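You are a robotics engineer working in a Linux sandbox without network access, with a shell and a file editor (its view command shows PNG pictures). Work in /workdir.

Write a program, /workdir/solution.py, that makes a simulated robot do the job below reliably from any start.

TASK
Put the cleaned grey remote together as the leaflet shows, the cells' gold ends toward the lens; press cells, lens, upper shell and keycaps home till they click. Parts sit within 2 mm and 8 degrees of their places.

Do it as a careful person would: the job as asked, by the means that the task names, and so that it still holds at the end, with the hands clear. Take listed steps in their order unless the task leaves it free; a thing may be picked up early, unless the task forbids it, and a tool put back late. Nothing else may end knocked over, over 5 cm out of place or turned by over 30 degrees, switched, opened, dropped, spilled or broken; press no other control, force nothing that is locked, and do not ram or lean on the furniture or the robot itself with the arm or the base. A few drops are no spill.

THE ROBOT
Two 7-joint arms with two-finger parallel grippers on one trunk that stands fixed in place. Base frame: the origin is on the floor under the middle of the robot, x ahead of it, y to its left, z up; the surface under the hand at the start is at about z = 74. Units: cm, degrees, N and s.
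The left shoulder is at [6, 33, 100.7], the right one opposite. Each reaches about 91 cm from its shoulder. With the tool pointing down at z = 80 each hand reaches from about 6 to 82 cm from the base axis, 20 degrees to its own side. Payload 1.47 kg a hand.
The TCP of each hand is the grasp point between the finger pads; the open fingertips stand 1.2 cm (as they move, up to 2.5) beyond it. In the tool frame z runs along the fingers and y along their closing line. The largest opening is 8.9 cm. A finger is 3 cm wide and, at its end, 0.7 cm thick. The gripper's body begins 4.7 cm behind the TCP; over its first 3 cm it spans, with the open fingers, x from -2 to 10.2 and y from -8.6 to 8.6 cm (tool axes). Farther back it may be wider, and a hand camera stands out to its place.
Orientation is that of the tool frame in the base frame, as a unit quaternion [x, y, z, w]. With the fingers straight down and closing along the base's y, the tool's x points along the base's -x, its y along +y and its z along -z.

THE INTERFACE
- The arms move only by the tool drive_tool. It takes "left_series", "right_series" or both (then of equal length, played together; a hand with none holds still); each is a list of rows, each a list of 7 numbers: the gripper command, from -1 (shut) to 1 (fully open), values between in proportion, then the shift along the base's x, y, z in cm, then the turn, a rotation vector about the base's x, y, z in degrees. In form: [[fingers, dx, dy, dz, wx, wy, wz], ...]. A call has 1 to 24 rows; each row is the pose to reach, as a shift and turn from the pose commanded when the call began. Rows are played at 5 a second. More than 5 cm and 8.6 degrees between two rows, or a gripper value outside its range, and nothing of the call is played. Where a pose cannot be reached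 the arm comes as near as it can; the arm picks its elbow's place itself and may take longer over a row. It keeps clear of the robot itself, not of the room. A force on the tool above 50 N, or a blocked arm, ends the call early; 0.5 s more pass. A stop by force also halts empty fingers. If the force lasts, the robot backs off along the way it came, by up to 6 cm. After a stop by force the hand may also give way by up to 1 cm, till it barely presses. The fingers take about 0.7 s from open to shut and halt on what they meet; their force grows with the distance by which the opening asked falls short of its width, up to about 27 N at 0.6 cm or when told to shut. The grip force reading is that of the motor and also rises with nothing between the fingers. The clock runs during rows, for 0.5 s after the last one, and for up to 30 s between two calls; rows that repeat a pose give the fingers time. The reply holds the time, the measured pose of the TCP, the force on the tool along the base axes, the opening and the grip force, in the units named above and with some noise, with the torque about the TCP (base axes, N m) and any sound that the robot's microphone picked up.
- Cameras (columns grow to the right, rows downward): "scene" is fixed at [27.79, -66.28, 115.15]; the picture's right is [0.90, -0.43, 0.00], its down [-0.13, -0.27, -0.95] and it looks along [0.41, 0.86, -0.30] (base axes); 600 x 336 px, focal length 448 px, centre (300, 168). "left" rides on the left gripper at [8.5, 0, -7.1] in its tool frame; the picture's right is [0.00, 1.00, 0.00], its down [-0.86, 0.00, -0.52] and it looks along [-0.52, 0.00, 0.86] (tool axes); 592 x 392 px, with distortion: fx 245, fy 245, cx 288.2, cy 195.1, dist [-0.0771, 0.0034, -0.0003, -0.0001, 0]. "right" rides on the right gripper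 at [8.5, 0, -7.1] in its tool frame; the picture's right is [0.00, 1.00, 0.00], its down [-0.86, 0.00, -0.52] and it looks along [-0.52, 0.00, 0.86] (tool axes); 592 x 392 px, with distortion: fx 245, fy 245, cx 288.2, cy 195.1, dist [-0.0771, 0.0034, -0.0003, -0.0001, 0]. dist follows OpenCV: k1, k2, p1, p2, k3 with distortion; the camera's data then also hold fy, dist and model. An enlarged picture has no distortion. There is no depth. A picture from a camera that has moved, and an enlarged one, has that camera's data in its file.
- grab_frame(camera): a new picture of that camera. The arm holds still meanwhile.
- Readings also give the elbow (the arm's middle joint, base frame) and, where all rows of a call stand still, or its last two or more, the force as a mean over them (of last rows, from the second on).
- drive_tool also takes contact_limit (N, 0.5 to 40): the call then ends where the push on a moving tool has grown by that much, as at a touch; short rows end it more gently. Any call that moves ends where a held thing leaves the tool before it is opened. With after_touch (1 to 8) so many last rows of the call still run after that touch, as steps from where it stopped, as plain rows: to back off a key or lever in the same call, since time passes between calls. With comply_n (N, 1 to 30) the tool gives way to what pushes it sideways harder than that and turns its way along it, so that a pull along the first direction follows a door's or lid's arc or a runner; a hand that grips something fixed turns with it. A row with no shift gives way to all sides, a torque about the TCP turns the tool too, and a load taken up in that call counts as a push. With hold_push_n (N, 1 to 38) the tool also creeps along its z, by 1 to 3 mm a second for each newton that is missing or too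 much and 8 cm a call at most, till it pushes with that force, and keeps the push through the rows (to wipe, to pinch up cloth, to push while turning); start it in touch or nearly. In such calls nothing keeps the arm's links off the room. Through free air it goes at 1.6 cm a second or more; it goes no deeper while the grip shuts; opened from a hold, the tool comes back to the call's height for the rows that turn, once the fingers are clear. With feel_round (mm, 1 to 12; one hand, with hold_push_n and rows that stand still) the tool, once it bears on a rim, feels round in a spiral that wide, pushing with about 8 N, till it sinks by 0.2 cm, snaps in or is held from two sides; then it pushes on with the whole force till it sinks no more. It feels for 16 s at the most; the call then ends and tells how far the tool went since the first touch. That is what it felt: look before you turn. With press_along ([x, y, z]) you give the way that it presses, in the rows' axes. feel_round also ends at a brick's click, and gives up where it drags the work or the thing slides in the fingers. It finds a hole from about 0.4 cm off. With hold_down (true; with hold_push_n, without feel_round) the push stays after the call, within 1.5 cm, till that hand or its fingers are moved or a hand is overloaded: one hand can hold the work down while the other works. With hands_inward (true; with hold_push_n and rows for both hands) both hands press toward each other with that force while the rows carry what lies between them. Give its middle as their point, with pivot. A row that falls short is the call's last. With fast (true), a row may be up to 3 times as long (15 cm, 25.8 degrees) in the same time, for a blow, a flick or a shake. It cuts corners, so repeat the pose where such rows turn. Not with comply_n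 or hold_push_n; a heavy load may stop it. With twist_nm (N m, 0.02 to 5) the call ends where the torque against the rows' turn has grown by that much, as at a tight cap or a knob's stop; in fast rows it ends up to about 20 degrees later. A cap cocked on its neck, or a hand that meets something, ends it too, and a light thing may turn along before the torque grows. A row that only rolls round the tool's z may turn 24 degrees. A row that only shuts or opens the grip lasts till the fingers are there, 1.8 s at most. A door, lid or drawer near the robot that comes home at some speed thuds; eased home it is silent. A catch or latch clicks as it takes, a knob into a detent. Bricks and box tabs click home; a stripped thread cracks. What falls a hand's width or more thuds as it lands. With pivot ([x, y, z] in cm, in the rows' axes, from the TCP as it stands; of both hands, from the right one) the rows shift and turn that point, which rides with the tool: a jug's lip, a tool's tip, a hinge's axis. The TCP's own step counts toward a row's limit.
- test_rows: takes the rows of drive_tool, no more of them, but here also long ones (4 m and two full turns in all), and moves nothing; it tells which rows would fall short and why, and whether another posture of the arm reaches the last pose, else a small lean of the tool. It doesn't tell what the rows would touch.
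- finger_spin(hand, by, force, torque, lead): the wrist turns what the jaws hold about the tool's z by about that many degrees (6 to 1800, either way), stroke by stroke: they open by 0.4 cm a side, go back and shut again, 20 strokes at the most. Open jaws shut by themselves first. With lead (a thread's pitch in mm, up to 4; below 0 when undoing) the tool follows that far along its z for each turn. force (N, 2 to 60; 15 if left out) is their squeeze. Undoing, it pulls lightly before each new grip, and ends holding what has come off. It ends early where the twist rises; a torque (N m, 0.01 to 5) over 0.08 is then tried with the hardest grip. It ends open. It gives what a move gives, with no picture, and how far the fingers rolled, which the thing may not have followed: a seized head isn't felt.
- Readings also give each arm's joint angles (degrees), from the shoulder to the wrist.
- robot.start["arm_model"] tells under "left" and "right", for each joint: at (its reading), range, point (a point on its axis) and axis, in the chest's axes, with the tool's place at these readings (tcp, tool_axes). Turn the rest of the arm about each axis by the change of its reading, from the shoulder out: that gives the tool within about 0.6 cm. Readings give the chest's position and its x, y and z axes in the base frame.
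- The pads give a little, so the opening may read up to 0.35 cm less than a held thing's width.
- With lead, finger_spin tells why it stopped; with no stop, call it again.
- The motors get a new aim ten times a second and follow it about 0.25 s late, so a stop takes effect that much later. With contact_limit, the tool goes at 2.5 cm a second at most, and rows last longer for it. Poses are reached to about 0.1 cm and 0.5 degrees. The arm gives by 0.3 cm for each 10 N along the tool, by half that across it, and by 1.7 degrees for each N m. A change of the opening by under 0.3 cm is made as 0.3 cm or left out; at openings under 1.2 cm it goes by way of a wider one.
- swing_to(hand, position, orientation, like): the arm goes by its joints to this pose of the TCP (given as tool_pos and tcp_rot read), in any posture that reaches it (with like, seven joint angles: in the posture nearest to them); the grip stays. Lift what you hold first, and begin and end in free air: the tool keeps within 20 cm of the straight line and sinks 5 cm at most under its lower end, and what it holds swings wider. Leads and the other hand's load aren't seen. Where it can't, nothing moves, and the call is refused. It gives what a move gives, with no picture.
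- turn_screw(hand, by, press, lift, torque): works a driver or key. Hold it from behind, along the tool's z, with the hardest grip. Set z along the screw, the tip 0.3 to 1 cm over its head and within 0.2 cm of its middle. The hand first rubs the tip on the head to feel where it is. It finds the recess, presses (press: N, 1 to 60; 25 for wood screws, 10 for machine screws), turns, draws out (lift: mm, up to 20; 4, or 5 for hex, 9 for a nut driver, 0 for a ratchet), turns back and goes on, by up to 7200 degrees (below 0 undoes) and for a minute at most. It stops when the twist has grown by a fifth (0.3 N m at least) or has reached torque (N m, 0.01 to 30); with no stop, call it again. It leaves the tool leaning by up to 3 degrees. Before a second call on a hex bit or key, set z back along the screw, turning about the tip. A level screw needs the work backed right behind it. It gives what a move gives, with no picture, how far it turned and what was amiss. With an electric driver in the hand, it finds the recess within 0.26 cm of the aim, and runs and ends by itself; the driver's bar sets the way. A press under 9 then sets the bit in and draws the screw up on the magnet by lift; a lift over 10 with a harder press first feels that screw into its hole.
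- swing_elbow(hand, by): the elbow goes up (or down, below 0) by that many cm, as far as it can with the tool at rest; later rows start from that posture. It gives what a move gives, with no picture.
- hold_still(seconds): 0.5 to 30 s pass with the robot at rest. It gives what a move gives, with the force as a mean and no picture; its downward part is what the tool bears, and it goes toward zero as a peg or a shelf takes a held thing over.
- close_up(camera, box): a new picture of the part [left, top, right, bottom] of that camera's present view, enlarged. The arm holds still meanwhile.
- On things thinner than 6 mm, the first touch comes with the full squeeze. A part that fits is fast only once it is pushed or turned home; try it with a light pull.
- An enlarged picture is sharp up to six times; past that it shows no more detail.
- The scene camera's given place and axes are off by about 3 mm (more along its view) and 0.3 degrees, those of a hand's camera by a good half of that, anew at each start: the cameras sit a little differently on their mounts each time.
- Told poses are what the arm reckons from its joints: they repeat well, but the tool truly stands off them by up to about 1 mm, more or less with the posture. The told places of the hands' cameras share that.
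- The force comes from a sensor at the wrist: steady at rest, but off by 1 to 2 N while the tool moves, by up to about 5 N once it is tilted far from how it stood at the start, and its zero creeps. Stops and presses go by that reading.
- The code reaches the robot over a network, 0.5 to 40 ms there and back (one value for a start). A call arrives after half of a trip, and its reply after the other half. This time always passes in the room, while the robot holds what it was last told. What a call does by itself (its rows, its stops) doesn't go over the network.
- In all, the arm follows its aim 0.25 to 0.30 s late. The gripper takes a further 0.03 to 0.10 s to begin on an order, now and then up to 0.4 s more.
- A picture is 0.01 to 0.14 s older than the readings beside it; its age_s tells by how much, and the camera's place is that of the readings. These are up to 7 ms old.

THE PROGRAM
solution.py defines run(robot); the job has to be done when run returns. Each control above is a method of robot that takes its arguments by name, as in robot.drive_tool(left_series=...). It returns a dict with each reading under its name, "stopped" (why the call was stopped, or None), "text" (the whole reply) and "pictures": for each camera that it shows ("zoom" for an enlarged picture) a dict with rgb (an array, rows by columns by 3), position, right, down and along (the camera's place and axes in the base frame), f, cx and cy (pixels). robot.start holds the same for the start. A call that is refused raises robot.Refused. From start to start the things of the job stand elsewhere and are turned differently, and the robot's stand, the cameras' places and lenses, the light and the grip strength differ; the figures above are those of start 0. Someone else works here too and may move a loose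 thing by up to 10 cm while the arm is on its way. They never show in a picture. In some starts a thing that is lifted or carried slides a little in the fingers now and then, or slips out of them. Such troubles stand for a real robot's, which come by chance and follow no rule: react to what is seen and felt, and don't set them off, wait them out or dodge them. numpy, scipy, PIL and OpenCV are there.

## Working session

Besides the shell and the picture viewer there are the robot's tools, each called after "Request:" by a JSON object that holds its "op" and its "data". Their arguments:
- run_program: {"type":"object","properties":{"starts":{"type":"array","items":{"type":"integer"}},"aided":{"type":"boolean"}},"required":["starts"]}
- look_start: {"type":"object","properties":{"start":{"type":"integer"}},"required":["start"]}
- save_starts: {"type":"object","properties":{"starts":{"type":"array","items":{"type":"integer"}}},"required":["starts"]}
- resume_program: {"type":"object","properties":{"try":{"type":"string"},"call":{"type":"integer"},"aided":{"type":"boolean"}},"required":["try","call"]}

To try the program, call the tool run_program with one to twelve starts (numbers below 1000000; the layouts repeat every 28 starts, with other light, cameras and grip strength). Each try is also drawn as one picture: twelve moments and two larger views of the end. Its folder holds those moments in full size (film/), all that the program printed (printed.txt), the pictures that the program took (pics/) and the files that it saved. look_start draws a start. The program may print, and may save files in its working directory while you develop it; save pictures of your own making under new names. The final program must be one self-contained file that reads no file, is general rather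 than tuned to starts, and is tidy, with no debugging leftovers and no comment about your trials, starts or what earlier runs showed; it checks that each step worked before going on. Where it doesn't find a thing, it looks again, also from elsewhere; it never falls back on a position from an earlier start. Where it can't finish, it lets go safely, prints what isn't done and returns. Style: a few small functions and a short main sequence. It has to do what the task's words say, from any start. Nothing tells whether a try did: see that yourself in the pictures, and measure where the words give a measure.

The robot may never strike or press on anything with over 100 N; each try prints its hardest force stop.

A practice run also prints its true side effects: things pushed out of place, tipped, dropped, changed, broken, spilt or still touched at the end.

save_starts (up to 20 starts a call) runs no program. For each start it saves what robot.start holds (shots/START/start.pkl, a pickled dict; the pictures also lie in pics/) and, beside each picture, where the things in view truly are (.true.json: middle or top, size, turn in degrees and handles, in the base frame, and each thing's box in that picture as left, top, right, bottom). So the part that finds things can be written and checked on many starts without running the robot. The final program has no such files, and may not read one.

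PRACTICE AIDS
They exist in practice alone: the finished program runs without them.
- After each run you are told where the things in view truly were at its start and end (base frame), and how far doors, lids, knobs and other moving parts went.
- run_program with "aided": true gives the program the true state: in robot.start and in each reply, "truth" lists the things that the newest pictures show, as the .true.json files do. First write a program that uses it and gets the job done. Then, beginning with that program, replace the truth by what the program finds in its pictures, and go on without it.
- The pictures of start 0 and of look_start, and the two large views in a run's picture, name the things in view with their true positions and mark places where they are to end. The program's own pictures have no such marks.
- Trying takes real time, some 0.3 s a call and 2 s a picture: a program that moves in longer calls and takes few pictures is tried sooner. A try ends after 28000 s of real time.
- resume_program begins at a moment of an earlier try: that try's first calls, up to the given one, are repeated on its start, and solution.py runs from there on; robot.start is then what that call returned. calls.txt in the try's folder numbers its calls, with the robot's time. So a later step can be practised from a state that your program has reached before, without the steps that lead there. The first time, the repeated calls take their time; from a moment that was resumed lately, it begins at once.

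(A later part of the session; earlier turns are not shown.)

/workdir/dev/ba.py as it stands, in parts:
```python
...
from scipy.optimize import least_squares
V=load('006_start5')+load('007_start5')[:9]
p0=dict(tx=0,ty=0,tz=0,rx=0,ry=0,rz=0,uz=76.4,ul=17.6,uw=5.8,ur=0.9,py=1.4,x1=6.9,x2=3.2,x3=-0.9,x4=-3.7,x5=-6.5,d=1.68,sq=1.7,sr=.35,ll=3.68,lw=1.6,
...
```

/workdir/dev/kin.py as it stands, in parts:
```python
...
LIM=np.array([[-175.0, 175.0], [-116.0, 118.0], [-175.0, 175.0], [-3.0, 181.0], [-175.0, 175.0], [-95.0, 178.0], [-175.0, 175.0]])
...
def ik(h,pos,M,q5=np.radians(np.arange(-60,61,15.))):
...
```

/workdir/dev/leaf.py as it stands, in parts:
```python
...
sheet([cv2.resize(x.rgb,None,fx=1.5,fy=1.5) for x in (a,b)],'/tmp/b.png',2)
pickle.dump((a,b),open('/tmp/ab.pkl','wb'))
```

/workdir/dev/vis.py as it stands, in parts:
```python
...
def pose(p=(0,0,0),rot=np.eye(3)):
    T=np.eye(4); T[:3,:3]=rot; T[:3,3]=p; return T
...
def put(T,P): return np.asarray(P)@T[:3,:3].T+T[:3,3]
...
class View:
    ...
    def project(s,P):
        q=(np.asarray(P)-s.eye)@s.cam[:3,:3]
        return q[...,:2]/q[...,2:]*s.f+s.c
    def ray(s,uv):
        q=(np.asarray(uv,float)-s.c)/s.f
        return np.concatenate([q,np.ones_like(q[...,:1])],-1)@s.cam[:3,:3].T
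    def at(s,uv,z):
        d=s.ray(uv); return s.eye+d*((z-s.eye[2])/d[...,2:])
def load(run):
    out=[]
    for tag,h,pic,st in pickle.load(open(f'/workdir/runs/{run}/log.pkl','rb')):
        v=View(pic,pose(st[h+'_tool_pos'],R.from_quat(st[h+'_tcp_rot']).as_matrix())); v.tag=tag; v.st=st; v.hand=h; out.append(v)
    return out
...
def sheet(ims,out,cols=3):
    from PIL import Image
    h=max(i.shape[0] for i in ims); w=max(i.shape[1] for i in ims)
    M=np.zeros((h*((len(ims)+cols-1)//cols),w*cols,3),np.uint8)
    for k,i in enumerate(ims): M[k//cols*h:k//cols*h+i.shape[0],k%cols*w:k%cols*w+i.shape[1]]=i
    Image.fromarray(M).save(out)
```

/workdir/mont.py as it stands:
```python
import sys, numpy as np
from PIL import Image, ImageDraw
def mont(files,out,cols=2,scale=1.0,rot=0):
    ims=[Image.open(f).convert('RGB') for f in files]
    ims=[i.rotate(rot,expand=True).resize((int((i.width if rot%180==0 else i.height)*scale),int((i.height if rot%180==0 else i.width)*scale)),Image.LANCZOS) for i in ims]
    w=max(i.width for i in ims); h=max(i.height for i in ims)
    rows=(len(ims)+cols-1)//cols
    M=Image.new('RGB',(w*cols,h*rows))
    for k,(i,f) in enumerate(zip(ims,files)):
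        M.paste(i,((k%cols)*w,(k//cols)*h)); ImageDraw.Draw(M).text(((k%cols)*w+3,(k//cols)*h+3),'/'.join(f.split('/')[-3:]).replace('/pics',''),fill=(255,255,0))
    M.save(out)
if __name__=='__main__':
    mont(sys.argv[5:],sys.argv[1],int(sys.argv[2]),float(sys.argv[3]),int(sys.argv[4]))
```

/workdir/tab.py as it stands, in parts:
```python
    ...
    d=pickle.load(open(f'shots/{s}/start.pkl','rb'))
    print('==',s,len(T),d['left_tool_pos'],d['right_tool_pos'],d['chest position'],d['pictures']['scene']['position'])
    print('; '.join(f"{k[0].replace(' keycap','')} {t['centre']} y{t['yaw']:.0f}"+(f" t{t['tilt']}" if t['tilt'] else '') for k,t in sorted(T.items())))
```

View /tmp/a.png

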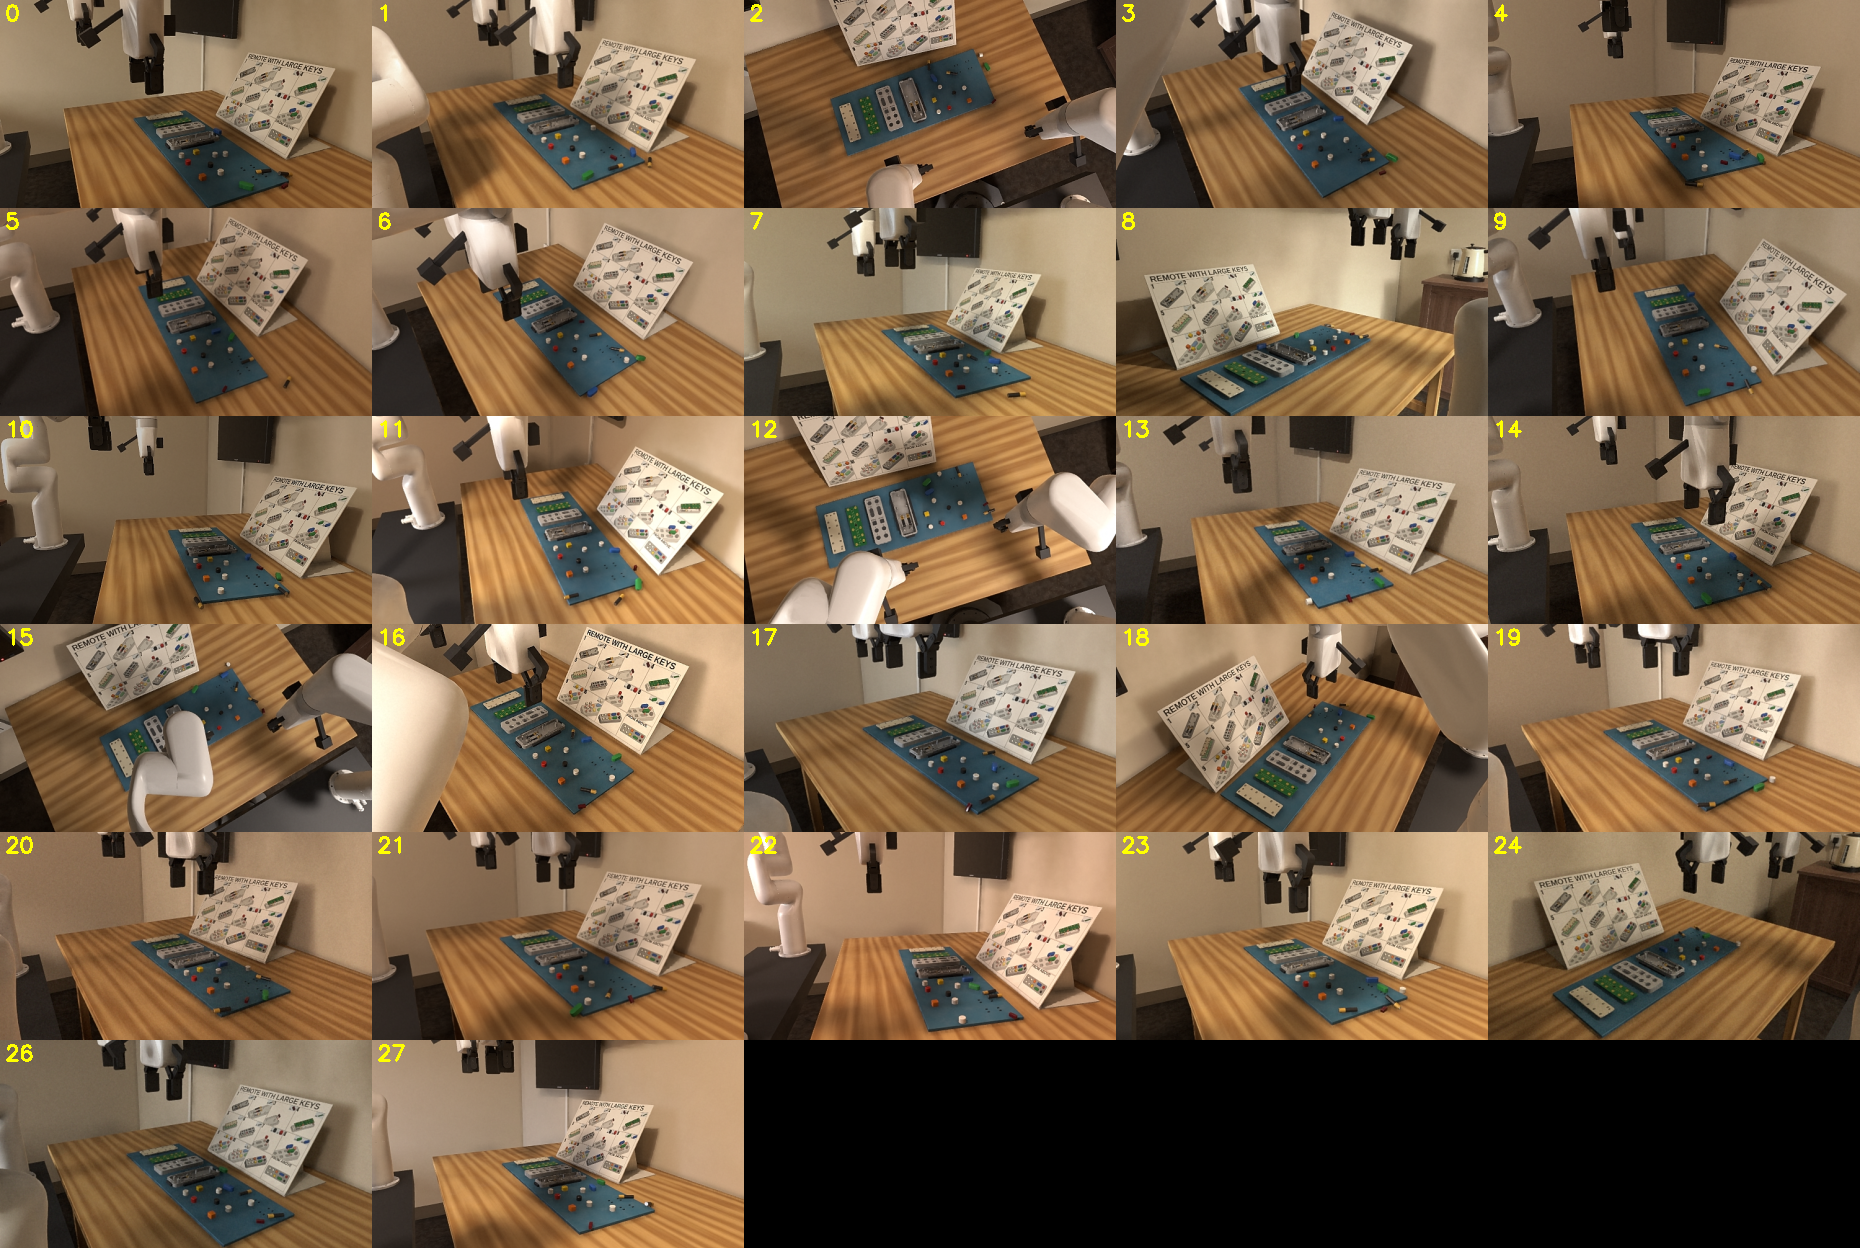

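View /tmp/b.png

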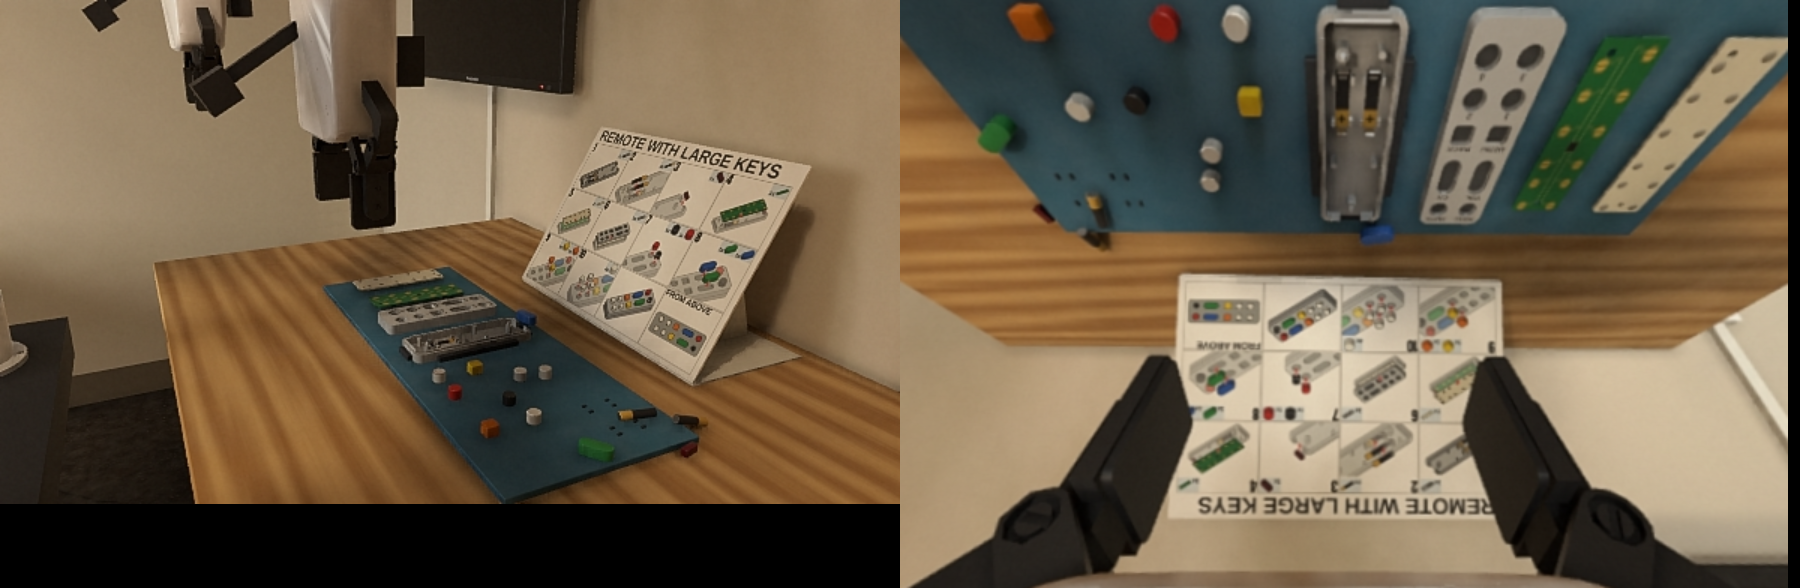

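```bash
cd /workdir/dev; cat > t1.py <<'E'
from vis import *
a,b=pickle.load(open('/tmp/ab.pkl','rb'))
def tri(*obs):
    A=np.zeros((3,3)); B=np.zeros(3)
    for v,u,w in obs:
        d=v.ray([u/1.5,w/1.5]); d/=np.linalg.norm(d); M=np.eye(3)-np.outer(d,d); A+=M; B+=M@v.eye
    return np.linalg.solve(A,B)
print(tri((a,693,381),(b,281,275)),tri((a,522,279),(b,601,281)),tri((a,810,165),(b,269,518)))
print('mat',a.at(np.array([[324,285],[449,266],[699,437],[505,497]])/1.5,74.9))
print('table',a.at(np.array([[154,263],[510,218],[195,500],[899,390]])/1.5,74))
V=load('007_start5')[9:]
from PIL import Image
ims=[]
for k,plane in ((1,1),(3,0),(0,1),(2,0),(4,0),(7,0)):
    v=V[k]; T=pose(v.st['left_tool_pos'],R.from_quat(v.st['left_tcp_rot']).as_matrix())
    s=25 if k in(1,3,7) else 50; n=600/s/2
    u,w=np.meshgrid(np.arange(600)/s-n,np.arange(600)/s-(2*n-3))
    P=np.stack([u,0*u,w],-1) if plane==1 else np.stack([0*u,u,w],-1)
    uv=v.project(put(T,P)).astype(np.float32); im=cv2.remap((255*(v.rgb/255.)**0.6).astype(np.uint8),uv,None,cv2.INTER_LINEAR)
    for i in range(int(-n),int(n)+1): cv2.line(im,(int((i+n)*s),0),(int((i+n)*s),600),(0,255,255) if i==0 else (0,150,150),1) if i%2==0 else 0
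    for j in range(int(3-2*n),4): cv2.line(im,(0,int((j+2*n-3)*s)),(600,int((j+2*n-3)*s)),(0,255,255) if j==0 else (0,150,150),1) if j%2==0 else 0
    ims.append(im)
sheet(ims,'/tmp/a.png',3)
E
python3 t1.py
```

```text
[ 87.386 -11.529  74.303] [87.998 30.044 74.404] [102.01  -11.96  100.417]
mat [[ 54.617  40.3    74.9  ]
 [ 78.221  40.202  74.9  ]
 [ 78.153 -21.753  74.9  ]
 [ 54.728 -21.42   74.9  ]]
table [[ 28.986  68.501  74.   ]
 [107.808  68.477  74.   ]
 [ 28.947  -8.349  74.   ]
 [109.062 -23.634  74.   ]]
```

View /tmp/a.png

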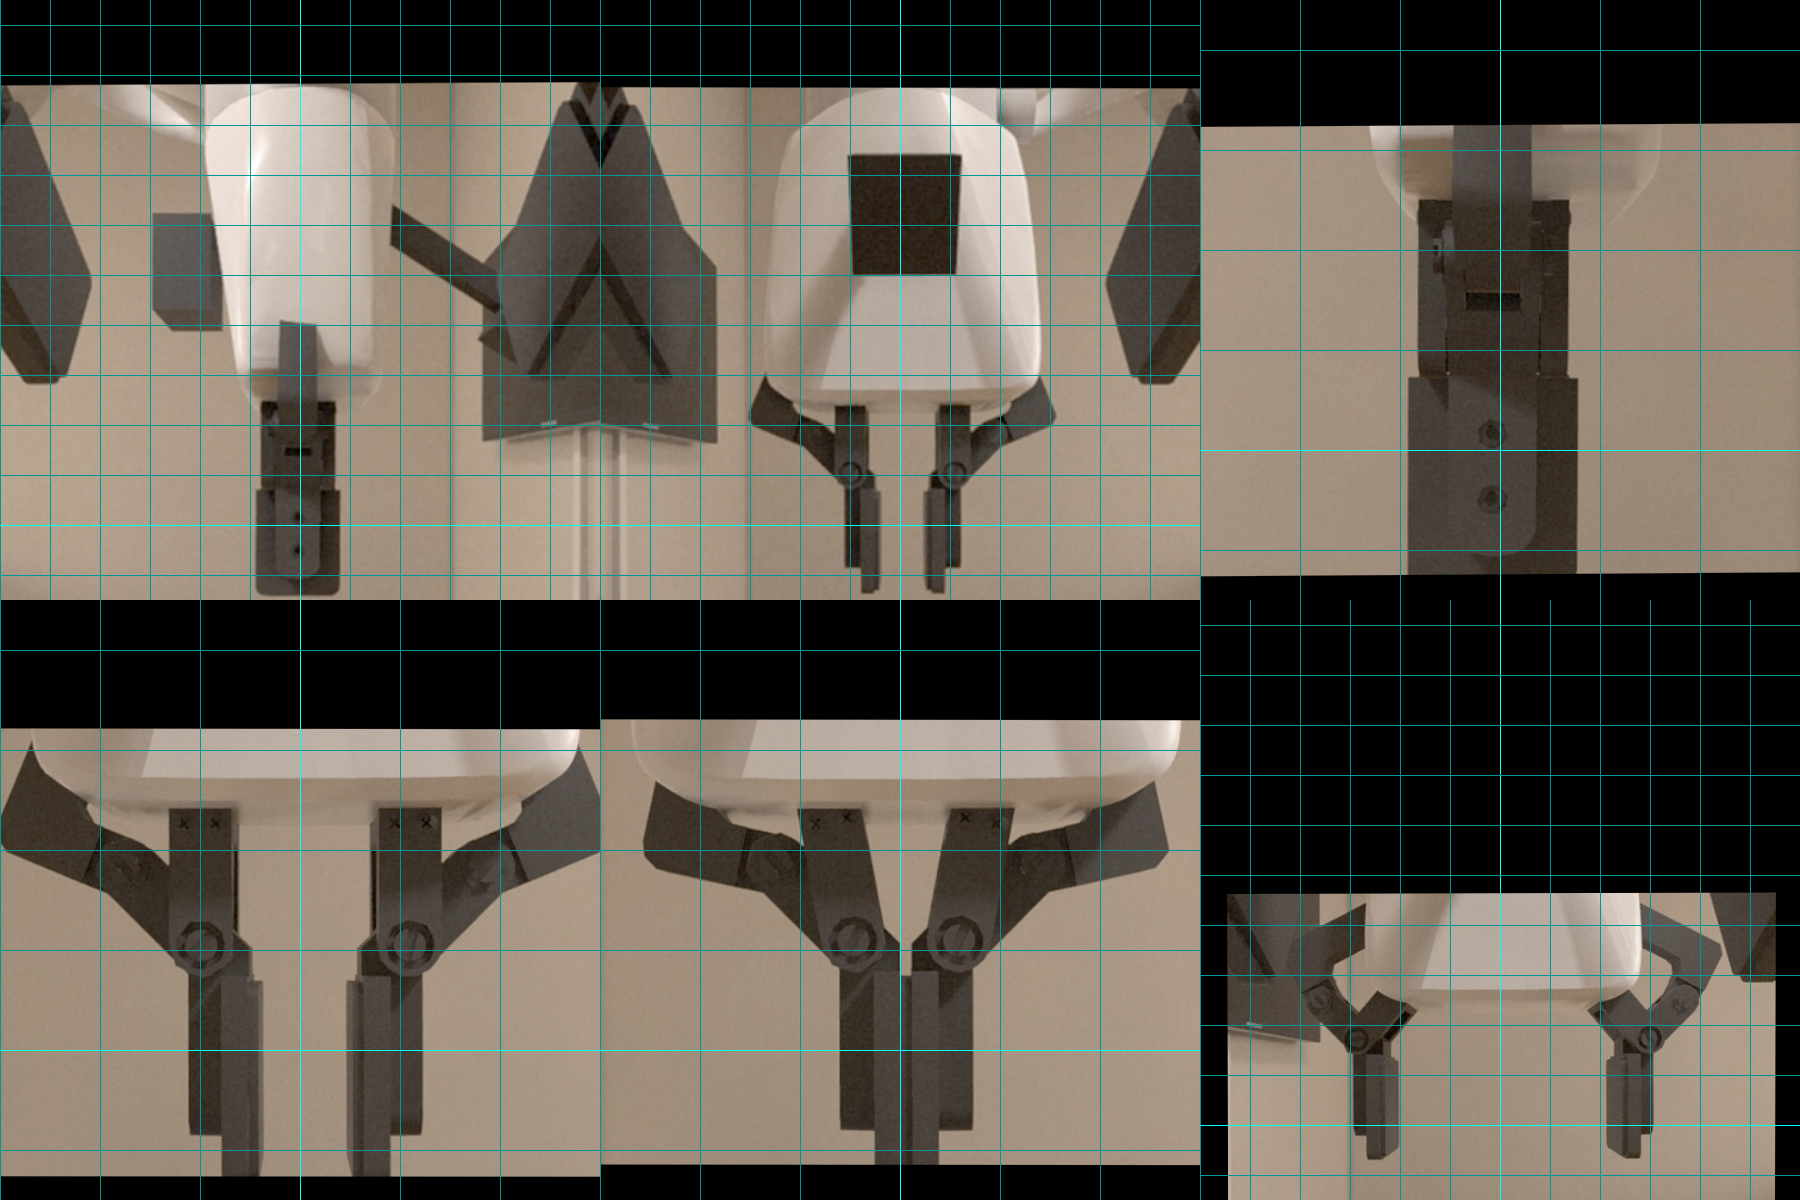

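```bash
cd /workdir; cat > dev/exp_base.py <<'E'
import pickle, time
np.set_printoptions(precision=2,suppress=True,linewidth=170)
def pose(p=(0,0,0),rot=np.eye(3)):
    T=np.eye(4); T[:3,:3]=rot; T[:3,3]=p; return T
def turn(*w): return R.from_rotvec(w,degrees=True).as_matrix()
inv=np.linalg.inv
DOWN=np.diag([1.,-1,-1])
def tip(o): return np.sqrt(5.5**2-((o-1.8)/2)**2)-3
LOG=[]
class Arm:
    def __init__(s,robot,h):
        s.r=robot; s.h=h; s.read(robot.start); s.aim=s.tool.copy(); s.g=np.clip(s.opening/4.44-1,-1,1)
    def read(s,st):
        s.st=st; h=s.h; s.tool=pose(st[h+'_tool_pos'],R.from_quat(st[h+'_tcp_rot']).as_matrix()); s.opening=st[h+'_opening']; s.q=np.array(st[h+'_joint angles']); s.force=np.array(st[h+'_contact_force'])
        s.extra={k:v for k,v in st.items() if not k.startswith(('left','right','chest','text','truth','pictures','time','stopped','arm_model'))}
    def say(s,w):
        print(f'{s.st["time_s"]:6.1f} {s.h[0]} {w:10s}',s.tool[:3,3],'err',s.tool[:3,3]-s.aim[:3,3],'F',s.force,'o',s.opening,s.st[s.h+'_gripper_force'],(s.st['stopped'] or '')[:90],s.extra or '')
    def line(s,goal,opening=None,step=4.0,n=1,extra=0,what='line',**kw):
        if opening is not None: s.g=float(np.clip(opening/4.44-1,-1,1))
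        d=goal[:3,3]-s.aim[:3,3]; w=R.from_matrix(goal[:3,:3]@s.aim[:3,:3].T).as_rotvec(degrees=True)
        n=int(min(24-extra,max(n,np.ceil(np.linalg.norm(d)/step),np.ceil(np.linalg.norm(w)/8))))
        rows=[[s.g,*map(float,d*k/n),*map(float,w*k/n)] for k in [*range(1,n+1),*[n]*extra]]
        s.read(s.r.drive_tool(**{s.h+'_series':rows},**kw))
        if s.st['stopped'] and np.linalg.norm(d)>0:
            f=np.clip((s.tool[:3,3]-s.aim[:3,3])@d/(d@d),0,1); s.aim=pose(s.aim[:3,3]+f*d,turn(*(w*f))@s.aim[:3,:3])
        else: s.aim=goal.copy()
        s.say(what)
    def by(s,d,**kw): s.line(pose(d)@s.aim,**kw)
    def grip(s,o): s.line(s.aim,o,what='grip',extra=1)
    def swing(s,goal):
        Q=ik(s.h,goal[:3,3],goal[:3,:3]); m=np.minimum(Q-LIM[:,0],LIM[:,1]-Q).min(1)
        q=Q[np.argmin(np.abs(Q[:,2])+np.abs(Q[:,4])+5*np.maximum(0,25-m))]
        s.read(s.r.swing_to(hand=s.h,position=goal[:3,3].tolist(),orientation=R.from_matrix(goal[:3,:3]).as_quat().tolist(),like=q.tolist())); s.aim=goal.copy(); s.say('swing')
    def down(s,goal,**kw):
        # descend, correcting the sideways miss on the way
        for h in (0.8,0.35,0):
            e=s.tool[:3,3]-s.aim[:3,3] if h<0.8 else np.zeros(3); e[2]=0
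            s.line(pose(np.array([0,0,h])-e)@goal,step=0.5 if h<0.8 else 2,what='down',**(kw if h<0.8 else {}))
            if s.st['stopped']: break
    def zoom(s,pt,z,tag=''):
        q=(inv(s.tool)@np.r_[pt,1])[:3]-[8.5,0,-7.1]
        a=q@[-0.5173,0,0.8558]; u=q[1]/a; v=q@[-0.8558,0,-0.5173]/a
        k=1-0.0771*(u*u+v*v); u=288.2+245*u*k; v=195.1+245*v*k
        w,hh=296/z,196/z
        u=np.clip(u,w,592-w); v=np.clip(v,hh,392-hh)
        r=s.r.close_up(camera=s.h,box=[float(u-w),float(v-hh),float(u+w),float(v+hh)])
        LOG.append((tag,s.h,r['pictures']['zoom'],{k:v for k,v in s.st.items() if k!='pictures'}|{'truth':r.get('truth')}))
        pickle.dump(LOG,open('log.pkl','wb')); s.truth=r.get('truth')
        if s.truth:
            t=min(s.truth,key=lambda t:np.linalg.norm(np.array(t['centre'])-pt)); print('      zoom',len(LOG)-1,tag,t['name'],t['centre'],t['yaw'],t['tilt'],t['foot_top_z'])
def at(x,y,z,yaw=0,tilt=0): return pose([x,y,z],turn(0,0,yaw)@turn(0,-tilt,0)@DOWN)
E
cat dev/kin.py dev/exp_base.py > solution.py; cat >> solution.py <<'E'
def run(robot):
    L,Rr=Arm(robot,'left'),Arm(robot,'right')
    Z=74.9; X,Y=57,10
    L.swing(at(42,42,100)); a=Rr
    # cell 1
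    a.swing(at(66,-13.8,84,4,10)); a.grip(2.4)
    a.down(at(66,-13.8,Z+0.25+2.5,4)); a.grip(0); a.by([0,0,5]); a.zoom(a.tool[:3,3]-[0,0,2.3],5,'cell held')
    a.swing(at(X-3,Y+1.1,83))
    a.line(at(X-3,Y+1.1,Z+1.2+2.5)); a.zoom(a.tool[:3,3]-[0,0,3],4,'cell hover')
    for k in range(8):
        a.by([0,0,-0.12],contact_limit=6,what='feel')
        if a.st['stopped']: break
    a.zoom(a.tool[:3,3]-[0,0,3],4,'cell down')
    a.grip(1.6); a.by([0,0,2]); a.grip(0); a.zoom(np.array([X-3,Y+1.1,75.7]),4,'cell released')
    a.by([0,0,-3],step=0.2,contact_limit=3)
    for k in range(12):
        a.by([0,0,-0.1],what='press')
        if a.force[2]>33: break
    a.by([0,0,3]); a.zoom(np.array([X-3,Y+1.1,75.7]),4,'cell pressed')
    # cell 2 on the table at 73,-25 yaw 121+90
    a.by([0,0,4],opening=2.4); a.swing(at(70,-25,85,31)); a.zoom(np.array([73,-25,74.5]),4,'cell2')
E
```

```text
(no output)
```

Request:
{"op": "run_program", "data": {"starts": [5], "aided": true}}

```text
start 5: the program ran to its end; ended at 45 s after 43 calls; force stops 0; side effects: none; picture: runs/010_start5/film.png
truly, at the start (base frame, cm): green circuit board middle [57.0, 28.0, 75.7], turned -90.0 degrees; cream key mat middle [57.0, 36.0, 75.7], turned -90.0 degrees; black and gold cell middle [66.0, -13.8, 75.4], turned -86.0 degrees; black and gold cell middle [73.0, -25.0, 74.5], turned 121.0 degrees; dark red lens middle [54.3, -20.4, 75.3], turned -145.0 degrees; upper remote shell middle [57.0, 19.8, 75.6], turned -90.0 degrees; round red keycap middle [49.0, -2.5, 75.5], turned -90.0 degrees; round black keycap middle [54.0, -6.5, 75.5], turned -90.0 degrees; long blue keycap middle [63.0, 2.0, 75.5], turned -90.0 degrees; long green keycap middle [66.5, -2.7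, 75.5], turned -49.0 degrees; square orange keycap middle [49.0, -11.0, 75.5], turned -90.0 degrees; square yellow keycap middle [54.0, 2.0, 75.5], turned -90.0 degrees; round white keycap middle [49.0, 2.0, 75.5], turned -90.0 degrees; round white keycap middle [58.2, -2.0, 75.5], turned -90.0 degrees; round white keycap middle [54.5, -11.0, 75.5], turned -90.0 degrees; round white keycap middle [63.1, -7.9, 75.5], turned 141.0 degrees
truly, at the end (base frame, cm): green circuit board middle [57.0, 28.0, 75.7], turned -90.0 degrees; cream key mat middle [57.0, 36.0, 75.7], turned -90.0 degrees; black and gold cell middle [54.0, 11.1, 75.7], turned -90.0 degrees; black and gold cell middle [73.0, -25.0, 74.5], turned 121.0 degrees; dark red lens middle [54.3, -20.4, 75.3], turned -145.0 degrees; upper remote shell middle [57.0, 19.8, 75.6], turned -90.0 degrees; round red keycap middle [49.0, -2.5, 75.5], turned -90.0 degrees; round black keycap middle [54.0, -6.5, 75.5], turned -90.0 degrees; long blue keycap middle [63.0, 2.0, 75.5], turned -90.0 degrees; long green keycap middle [66.5, -2.7, 75.5], turned -49.0 degrees; square orange keycap middle [49.0, -11.0, 75.5], turned -90.0 degrees; square yellow keycap middle [54.0, 2.0, 75.5], turned -90.0 degrees; round white keycap middle [49.0, 2.0, 75.5], turned -90.0 degrees; round white keycap middle [58.2, -2.0, 75.5], turned -90.0 degrees; round white keycap middle [54.5, -11.0, 75.5], turned -90.0 degrees; round white keycap middle [63.1, -7.9, 75.5], turned 141.0 degrees
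 r feel       [54.07 11.12 78.3 ] err [0.07 0.02 0.42] F [-0.4 -0.7  6. ] o 1.01 27.6  
  23.2 r feel       [54.04 11.16 78.23] err [0.04 0.06 0.47] F [ 0.8 -0.7  6.2] o 1.01 28.4  
  23.9 r feel       [54.05 11.17 78.22] err [0.05 0.07 0.58] F [-1.5 -1.9  9.1] o 1.01 27.8  
      zoom 2 cell down black and gold cell [54.0, 11.1, 76.0] -90.0 0 [75.5, 76.5]
  26.0 r grip       [54.03 11.12 78.22] err [0.03 0.02 0.58] F [-0.4 -1.7  0.4] o 1.6 0.0  
  26.9 r line       [53.99 11.08 79.72] err [-0.01 -0.02  0.08] F [-0.2  0.2  0.2] o 1.65 0.1  
  28.1 r grip       [53.98 11.04 79.58] err [-0.02 -0.06 -0.06] F [0.  0.2 0.3] o 0.0 20.6  
      zoom 3 cell released black and gold cell [54.0, 11.2, 76.0] -90.0 0 [75.5, 76.6]
  29.9 r line       [54.01 11.09 78.92] err [ 0.01 -0.01  0.  ] F [-0.5  0.3  0.7] o 0.0 21.0 stopped in row 6 (right hand): the force on the tool changed by as much as was asked; the  
  30.7 r press      [54.02 11.1  78.92] err [0.02 0.   0.1 ] F [-0.7 -0.1  1.7] o 0.0 21.2  
  31.5 r press      [54.02 11.1  78.91] err [0.02 0.   0.19] F [-1.2 -0.7  3.7] o 0.0 21.3  
  32.3 r press      [54.03 11.11 78.9 ] err [0.03 0.01 0.28] F [-2.2 -1.2  5.3] o 0.0 22.0  
  33.1 r press      [54.03 11.14 78.89] err [0.03 0.04 0.37] F [-2.5 -1.6  6.6] o 0.0 21.7  
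  33.9 r press      [54.02 11.21 78.88] err [0.02 0.11 0.46] F [-3.  -1.5  7.5] o 0.0 21.7  
  34.7 r press      [54.02 11.22 78.88] err [0.02 0.12 0.56] F [-2.4 -1.1  7.7] o 0.0 22.0  
  35.5 r press      [54.02 11.23 78.87] err [0.02 0.13 0.65] F [-2.5 -1.4  8.7] o 0.0 22.1  
  36.3 r press      [54.03 11.26 78.65] err [0.03 0.16 0.53] F [-1.1  0.7  6.2] o 0.0 21.1  {'heard': 'snap'}
  37.1 r press      [54.04 11.24 78.56] err [0.04 0.14 0.54] F [-0.6  0.9  6.5] o 0.0 21.4  
  37.9 r press      [54.04 11.24 78.56] err [0.04 0.14 0.64] F [-1.2  0.4  8.2] o 0.0 22.0  
  38.7 r press      [54.05 11.24 78.56] err [0.05 0.14 0.74] F [-1.7 -0.1  9.8] o 0.0 22.2  
  39.5 r press      [54.05 11.24 78.55] err [0.05 0.14 0.83] F [-2.5 -0.6 11.3] o 0.0 22.0  
  40.4 r line       [54.01 11.05 80.76] err [ 0.01 -0.05  0.04] F [0.4 0.4 0.5] o 0.0 21.1  
      zoom 4 cell pressed black and gold cell [54.0, 11.1, 75.7] -90.0 21 [75.1, 76.4]
  42.1 r line       [54.01 11.11 84.52] err [ 0.01  0.01 -0.2 ] F [-0.1 -0.1  0.4] o 2.41 0.1  
  45.0 r swing      [ 70.   -24.97  85.04] err [0.   0.03 0.04] F [-0.1  0.2  0. ] o 2.41 0.0  
      zoom 5 cell2 black and gold cell [73.0, -25.0, 74.5] 121.0 108 [73.9, 75.2]
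```

```bash
cd /workdir; D=runs/$(ls runs | tail -1); cat $D/printed.txt | cut -c1-250; python3 mont.py /tmp/a.png 3 1 0 $D/pics/*zoom.png; tail -1 $D/calls.txt
```

```text
   3.3 l swing      [ 41.98  41.98 100.  ] err [-0.02 -0.02  0.  ] F [ 0.1 -0.1  0.3] o 8.88 0.1  
   7.1 r swing      [ 66.05 -13.84  84.03] err [ 0.05 -0.04  0.03] F [-0.4  0.2  0.1] o 8.88 0.2  
   8.5 r grip       [ 66.04 -13.84  84.04] err [ 0.04 -0.04  0.04] F [-0.5  0.4  0.1] o 2.35 0.0  
   9.7 r down       [ 66.05 -13.83  78.47] err [ 0.05 -0.03  0.02] F [0.  0.4 0. ] o 2.35 0.1  
  10.5 r down       [ 65.88 -13.75  77.98] err [-0.07  0.02 -0.02] F [-0.2  0.2  0.2] o 2.35 0.0  
  11.3 r down       [ 66.12 -13.82  77.69] err [0.05 0.   0.04] F [0.3 0.2 0. ] o 2.35 0.0  
  12.5 r grip       [ 66.12 -13.83  77.6 ] err [ 0.05 -0.01 -0.05] F [-0.1  0.3  0.4] o 1.01 27.9  
  13.5 r line       [ 66.06 -13.83  82.64] err [-0.01 -0.01 -0.01] F [ 0.2  0.3 -0.3] o 1.01 28.4  
      zoom 0 cell held black and gold cell [66.0, -13.8, 80.5] -86.0 0 [79.9, 81.0]
  15.7 r swing      [54.07 11.   83.04] err [ 0.07 -0.1   0.04] F [ 0.1  0.2 -0.1] o 1.01 28.2  
  17.6 r line       [54.04 11.05 78.61] err [ 0.04 -0.05  0.01] F [0.2 0.1 0. ] o 1.01 28.2  
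      zoom 1 cell hover black and gold cell [53.9, 11.1, 76.4] -90.0 0 [75.9, 76.9]
  18.4 r feel       [54.02 11.05 78.51] err [ 0.02 -0.05  0.03] F [ 0.   0.1 -0.1] o 1.01 27.9  
  19.2 r feel       [54.06 11.06 78.47] err [ 0.06 -0.04  0.11] F [ 0.9 -0.3  1.3] o 1.01 27.7  
  20.0 r feel       [54.07 11.11 78.41] err [0.07 0.01 0.17] F [ 1.7 -0.4  2.9] o 1.01 27.7  
  20.8 r feel       [54.07 11.13 78.36] err [0.07 0.03 0.24] F [ 0.9 -1.2  4.5] o 1.01 28.2  
  21.6 r feel       [54.08 11.13 78.36] err [0.08 0.03 0.36] F [ 0.5 -0.3  4.7] o 1.01 28.1  
  22.4 r feel       [54.07 11.12 78.3 ] err [0.07 0.02 0.42] F [-0.4 -0.7  6. ] o 1.01 27.6  
  23.2 r feel       [54.04 11.16 78.23] err [0.04 0.06 0.47] F [ 0.8 -0.7  6.2] o 1.01 28.4  
  23.9 r feel       [54.05 11.17 78.22] err [0.05 0.07 0.58] F [-1.5 -1.9  9.1] o 1.01 27.8  
      zoom 2 cell down black and gold cell [54.0, 11.1, 76.0] -90.0 0 [75.5, 76.5]
  26.0 r grip       [54.03 11.12 78.22] err [0.03 0.02 0.58] F [-0.4 -1.7  0.4] o 1.6 0.0  
  26.9 r line       [53.99 11.08 79.72] err [-0.01 -0.02  0.08] F [-0.2  0.2  0.2] o 1.65 0.1  
  28.1 r grip       [53.98 11.04 79.58] err [-0.02 -0.06 -0.06] F [0.  0.2 0.3] o 0.0 20.6  
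      zoom 3 cell released black and gold cell [54.0, 11.2, 76.0] -90.0 0 [75.5, 76.6]
  29.9 r line       [54.01 11.09 78.92] err [ 0.01 -0.01  0.  ] F [-0.5  0.3  0.7] o 0.0 21.0 stopped in row 6 (right hand): the force on the tool changed by as much as was asked; the  
  30.7 r press      [54.02 11.1  78.92] err [0.02 0.   0.1 ] F [-0.7 -0.1  1.7] o 0.0 21.2  
  31.5 r press      [54.02 11.1  78.91] err [0.02 0.   0.19] F [-1.2 -0.7  3.7] o 0.0 21.3  
  32.3 r press      [54.03 11.11 78.9 ] err [0.03 0.01 0.28] F [-2.2 -1.2  5.3] o 0.0 22.0  
  33.1 r press      [54.03 11.14 78.89] err [0.03 0.04 0.37] F [-2.5 -1.6  6.6] o 0.0 21.7  
  33.9 r press      [54.02 11.21 78.88] err [0.02 0.11 0.46] F [-3.  -1.5  7.5] o 0.0 21.7  
  34.7 r press      [54.02 11.22 78.88] err [0.02 0.12 0.56] F [-2.4 -1.1  7.7] o 0.0 22.0  
  35.5 r press      [54.02 11.23 78.87] err [0.02 0.13 0.65] F [-2.5 -1.4  8.7] o 0.0 22.1  
  36.3 r press      [54.03 11.26 78.65] err [0.03 0.16 0.53] F [-1.1  0.7  6.2] o 0.0 21.1  {'heard': 'snap'}
  37.1 r press      [54.04 11.24 78.56] err [0.04 0.14 0.54] F [-0.6  0.9  6.5] o 0.0 21.4  
  37.9 r press      [54.04 11.24 78.56] err [0.04 0.14 0.64] F [-1.2  0.4  8.2] o 0.0 22.0  
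  38.7 r press      [54.05 11.24 78.56] err [0.05 0.14 0.74] F [-1.7 -0.1  9.8] o 0.0 22.2  
  39.5 r press      [54.05 11.24 78.55] err [0.05 0.14 0.83] F [-2.5 -0.6 11.3] o 0.0 22.0  
  40.4 r line       [54.01 11.05 80.76] err [ 0.01 -0.05  0.04] F [0.4 0.4 0.5] o 0.0 21.1  
      zoom 4 cell pressed black and gold cell [54.0, 11.1, 75.7] -90.0 21 [75.1, 76.4]
  42.1 r line       [54.01 11.11 84.52] err [ 0.01  0.01 -0.2 ] F [-0.1 -0.1  0.4] o 2.41 0.1  
  45.0 r swing      [ 70.   -24.97  85.04] err [0.   0.03 0.04] F [-0.1  0.2  0. ] o 2.41 0.0  
      zoom 5 cell2 black and gold cell [73.0, -25.0, 74.5] 121.0 108 [73.9, 75.2]
43 45.0 s close_up
```

View /tmp/a.png

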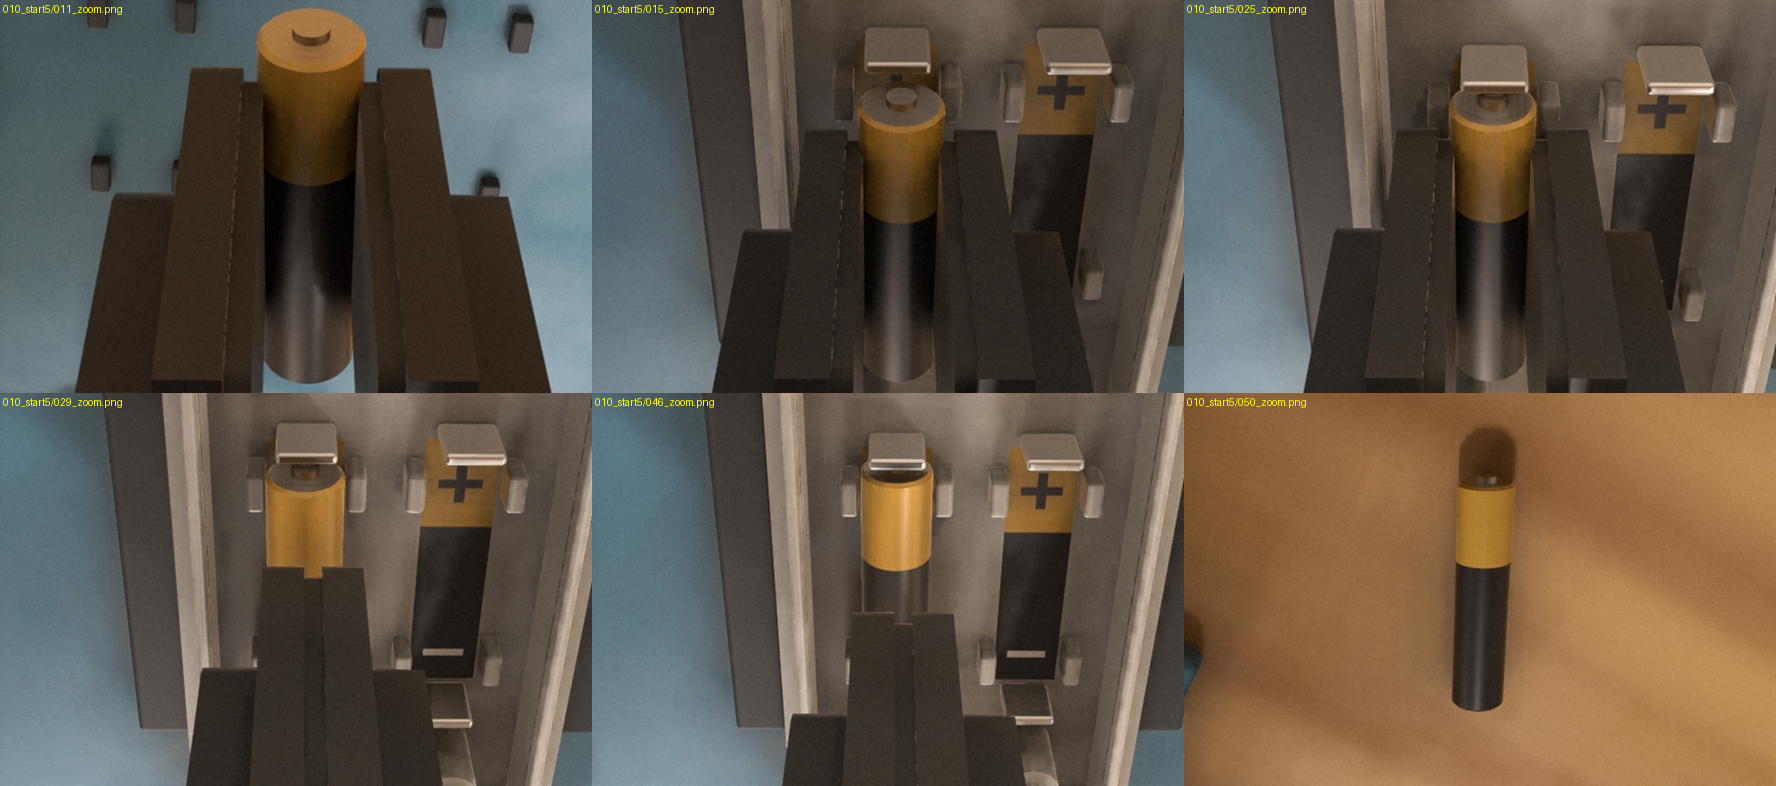

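```bash
cd /workdir; cat >> dev/exp_base.py <<'E'
def press(a,limit=36,step=0.15):
    a.by([0,0,-3],step=0.2,contact_limit=3)
    for k in range(22):
        a.by([0,0,-step],what='press')
        if a.force[2]>limit or 'heard' in a.extra: break
    a.by([0,0,-step],what='press')
    a.by([0,0,3.5])
def lower(a,n=10,f=4):
    for k in range(n):
        a.by([0,0,-0.1],what='feel')
        if np.linalg.norm(a.force)>f: break
E
cat dev/kin.py dev/exp_base.py > solution.py; cat >> solution.py <<'E'
def run(robot):
    L,a=Arm(robot,'left'),Arm(robot,'right')
    Z=74.9; X,Y=57,10
    a.aim=at(70,-25,85,31)
    a.down(at(73,-25,74+0.25+2.5,31)); a.grip(0); a.by([0,0,7]); a.zoom(a.tool[:3,3]-[0,0,2.3],5,'cell held')
    a.swing(at(X-3,Y-1.1,83))
    a.down(at(X-3,Y-1.1,Z+1.2+2.5)); lower(a)
    a.zoom(a.tool[:3,3]-[0,0,3],4,'cell down')
    a.grip(1.6); a.by([0,0,2]); a.grip(0)
    a.by([0,0,-3],step=0.2,contact_limit=3)
    a.line(a.aim,n=12,hold_push_n=30); print(a.st['text'])
    a.aim[2,3]=a.tool[2,3]
    a.by([0,0,3]); a.zoom(np.array([X-3,Y-1.1,75.7]),4,'cell pressed')
    a.by([0,0,3],opening=3.2)
    # lens, long axis at yaw -145 = 35; grip by its ends
    a.swing(at(54.3,-20.4,83,35-90)); a.down(at(54.3,-20.4,Z+0.35+2.5,35-90)); a.grip(0); a.by([0,0,6]); a.zoom(a.tool[:3,3]-[0,0,2.3],6,'lens held')
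    a.swing(at(60,5,83,180)@pose(rot=np.eye(3)) if 0 else at(58,Y,83,0))
    a.zoom(np.array([X+8.4,Y,75.7]),4,'slot')
E
```

```text
(no output)
```

Request:
{"op": "resume_program", "data": {"try": "010_start5", "call": 43, "aided": true}}

```text
start 5: the program ran to its end; ended at 79 s after 32 calls; force stops 0; side effects: bk lens is still touched; picture: runs/011_start5/film.png
truly, at the start (base frame, cm): green circuit board middle [57.0, 28.0, 75.7], turned -90.0 degrees; cream key mat middle [57.0, 36.0, 75.7], turned -90.0 degrees; black and gold cell middle [66.0, -13.8, 75.4], turned -86.0 degrees; black and gold cell middle [73.0, -25.0, 74.5], turned 121.0 degrees; dark red lens middle [54.3, -20.4, 75.3], turned -145.0 degrees; upper remote shell middle [57.0, 19.8, 75.6], turned -90.0 degrees; round red keycap middle [49.0, -2.5, 75.5], turned -90.0 degrees; round black keycap middle [54.0, -6.5, 75.5], turned -90.0 degrees; long blue keycap middle [63.0, 2.0, 75.5], turned -90.0 degrees; long green keycap middle [66.5, -2.7, 75.5], turned -49.0 degrees; square orange keycap middle [49.0, -11.0, 75.5], turned -90.0 degrees; square yellow keycap middle [54.0, 2.0, 75.5], turned -90.0 degrees; round white keycap middle [49.0, 2.0, 75.5], turned -90.0 degrees; round white keycap middle [58.2, -2.0, 75.5], turned -90.0 degrees; round white keycap middle [54.5, -11.0, 75.5], turned -90.0 degrees; round white keycap middle [63.1, -7.9, 75.5], turned 141.0 degrees
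truly, at the end (base frame, cm): green circuit board middle [57.0, 28.0, 75.7], turned -90.0 degrees; cream key mat middle [57.0, 36.0, 75.7], turned -90.0 degrees; black and gold cell middle [54.0, 11.1, 75.7], turned -90.0 degrees; black and gold cell middle [54.0, 8.9, 75.7], turned 91.0 degrees; dark red lens middle [58.0, 10.0, 80.5], turned -90.0 degrees; upper remote shell middle [57.0, 19.8, 75.6], turned -90.0 degrees; round red keycap middle [49.0, -2.5, 75.5], turned -90.0 degrees; round black keycap middle [54.0, -6.5, 75.5], turned -90.0 degrees; long blue keycap middle [63.0, 2.0, 75.5], turned -90.0 degrees; long green keycap middle [66.5, -2.7, 75.5], turned -49.0 degrees; square orange keycap middle [49.0, -11.0, 75.5], turned -90.0 degrees; square yellow keycap middle [54.0, 2.0, 75.5], turned -90.0 degrees; round white keycap middle [49.0, 2.0, 75.5], turned -90.0 degrees; round white keycap middle [58.2, -2.0, 75.5], turned -90.0 degrees; round white keycap middle [54.5, -11.0, 75.5], turned -90.0 degrees; round white keycap middle [63.1, -7.9, 75.5], turned 141.0 degrees
 1.7  1. ] o 1.6 0.1  
  61.2 r line       [54.    8.93 80.2 ] err [-0.03 -0.01 -0.  ] F [0.  0.3 0.3] o 1.65 0.0  
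  62.4 r grip       [54.    8.93 80.21] err [-0.03 -0.01  0.01] F [-0.2  0.5 -0.1] o 0.0 21.2  
  64.5 r line       [54.05  8.96 79.07] err [0.02 0.02 0.  ] F [-0.3  0.3  0.7] o 0.0 20.9 stopped in row 8 (right hand): the force on the tool changed by as much as was asked; the  
  67.5 r line       [54.16  9.22 78.55] err [ 0.13  0.28 -0.52] F [-11.   -6.9  29.7] o 0.0 20.5  {'heard': 'snap'}
time_s: 67.5
left_tool_pos: [41.93, 41.94, 100.06]
left_tcp_rot: [1.0, 0.001, 0.002, -0.002]
left_contact_force: [0.1, 0.0, 0.3]
left_mean force: [0.09, 0.0, 0.24]
left_ft_torque: [0.0, 0.0, 0.0]
left_opening: 8.88
left_gripper_force: 0.0
left_joint angles: [-13.1, -20.4, -0.7, 131.9, -0.4, 68.4, -13.5]
left_elbow: [0.82, 31.89, 129.99]
right_tool_pos: [54.16, 9.22, 78.55]
right_tcp_rot: [1.0, 0.0, 0.001, -0.002]
right_contact_force: [-11.0, -6.9, 29.7]
right_mean force: [-8.49, -5.94, 24.01]
right_ft_torque: [-0.32, 0.24, -0.08]
right_opening: 0.0
right_gripper_force: 20.5
right_joint angles: [40.7, 45.1, 0.6, 82.2, -0.4, 52.6, 41.5]
right_elbow: [24.5, -17.01, 117.7]
right joints allow a turn about the tool's z of: [160.0, -240.0]
chest position: [-0.08, -0.01, 100.68]
chest axes: [[1.0, 0.0, 0.0008], [0.0, 1.0, 0.0003], [-0.0008, -0.0003, 1.0]]
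heard: snap
  68.3 r line       [54.04  8.92 79.5 ] err [ 0.01 -0.02 -2.05] F [-0.3  0.1  0.1] o 0.0 21.2  
      zoom 2 cell pressed black and gold cell [54.0, 8.9, 75.7] 91.0 95 [75.1, 76.2]
  69.7 r line       [54.    8.93 82.44] err [-0.03 -0.01 -2.11] F [-0.3  0.1  0.2] o 3.19 0.1  
  71.4 r swing      [ 54.28 -20.41  83.  ] err [-0.02 -0.01  0.  ] F [-0.1  0.5  0.1] o 3.19 0.1  
  72.6 r down       [ 54.28 -20.41  78.5 ] err [-0.02 -0.01 -0.05] F [-0.5  0.   0.3] o 3.19 0.0  
  73.4 r down       [ 54.31 -20.38  78.12] err [-0.01  0.01  0.02] F [0.1 0.2 0.5] o 3.19 0.2  
  74.2 r down       [ 54.32 -20.41  77.78] err [ 0.01 -0.    0.03] F [-0.3  0.2  0.4] o 3.19 0.0  
  75.3 r grip       [ 54.32 -20.41  77.78] err [ 0.01 -0.    0.03] F [-0.5 -0.1  0.6] o 1.99 27.8  
  76.5 r line       [ 54.31 -20.39  83.76] err [0.   0.02 0.01] F [-0.1 -0.1 -0.2] o 1.99 27.9  
      zoom 3 lens held dark red lens [54.3, -20.4, 81.3] -145.0 0 [80.9, 81.8]
  79.2 r swing      [58.03  9.99 82.9 ] err [ 0.03 -0.01 -0.1 ] F [ 0.  -0.1  0.3] o 1.99 28.0  
      zoom 4 slot long blue keycap [63.0, 2.0, 75.5] -90.0 0 [74.9, 76.2]
```

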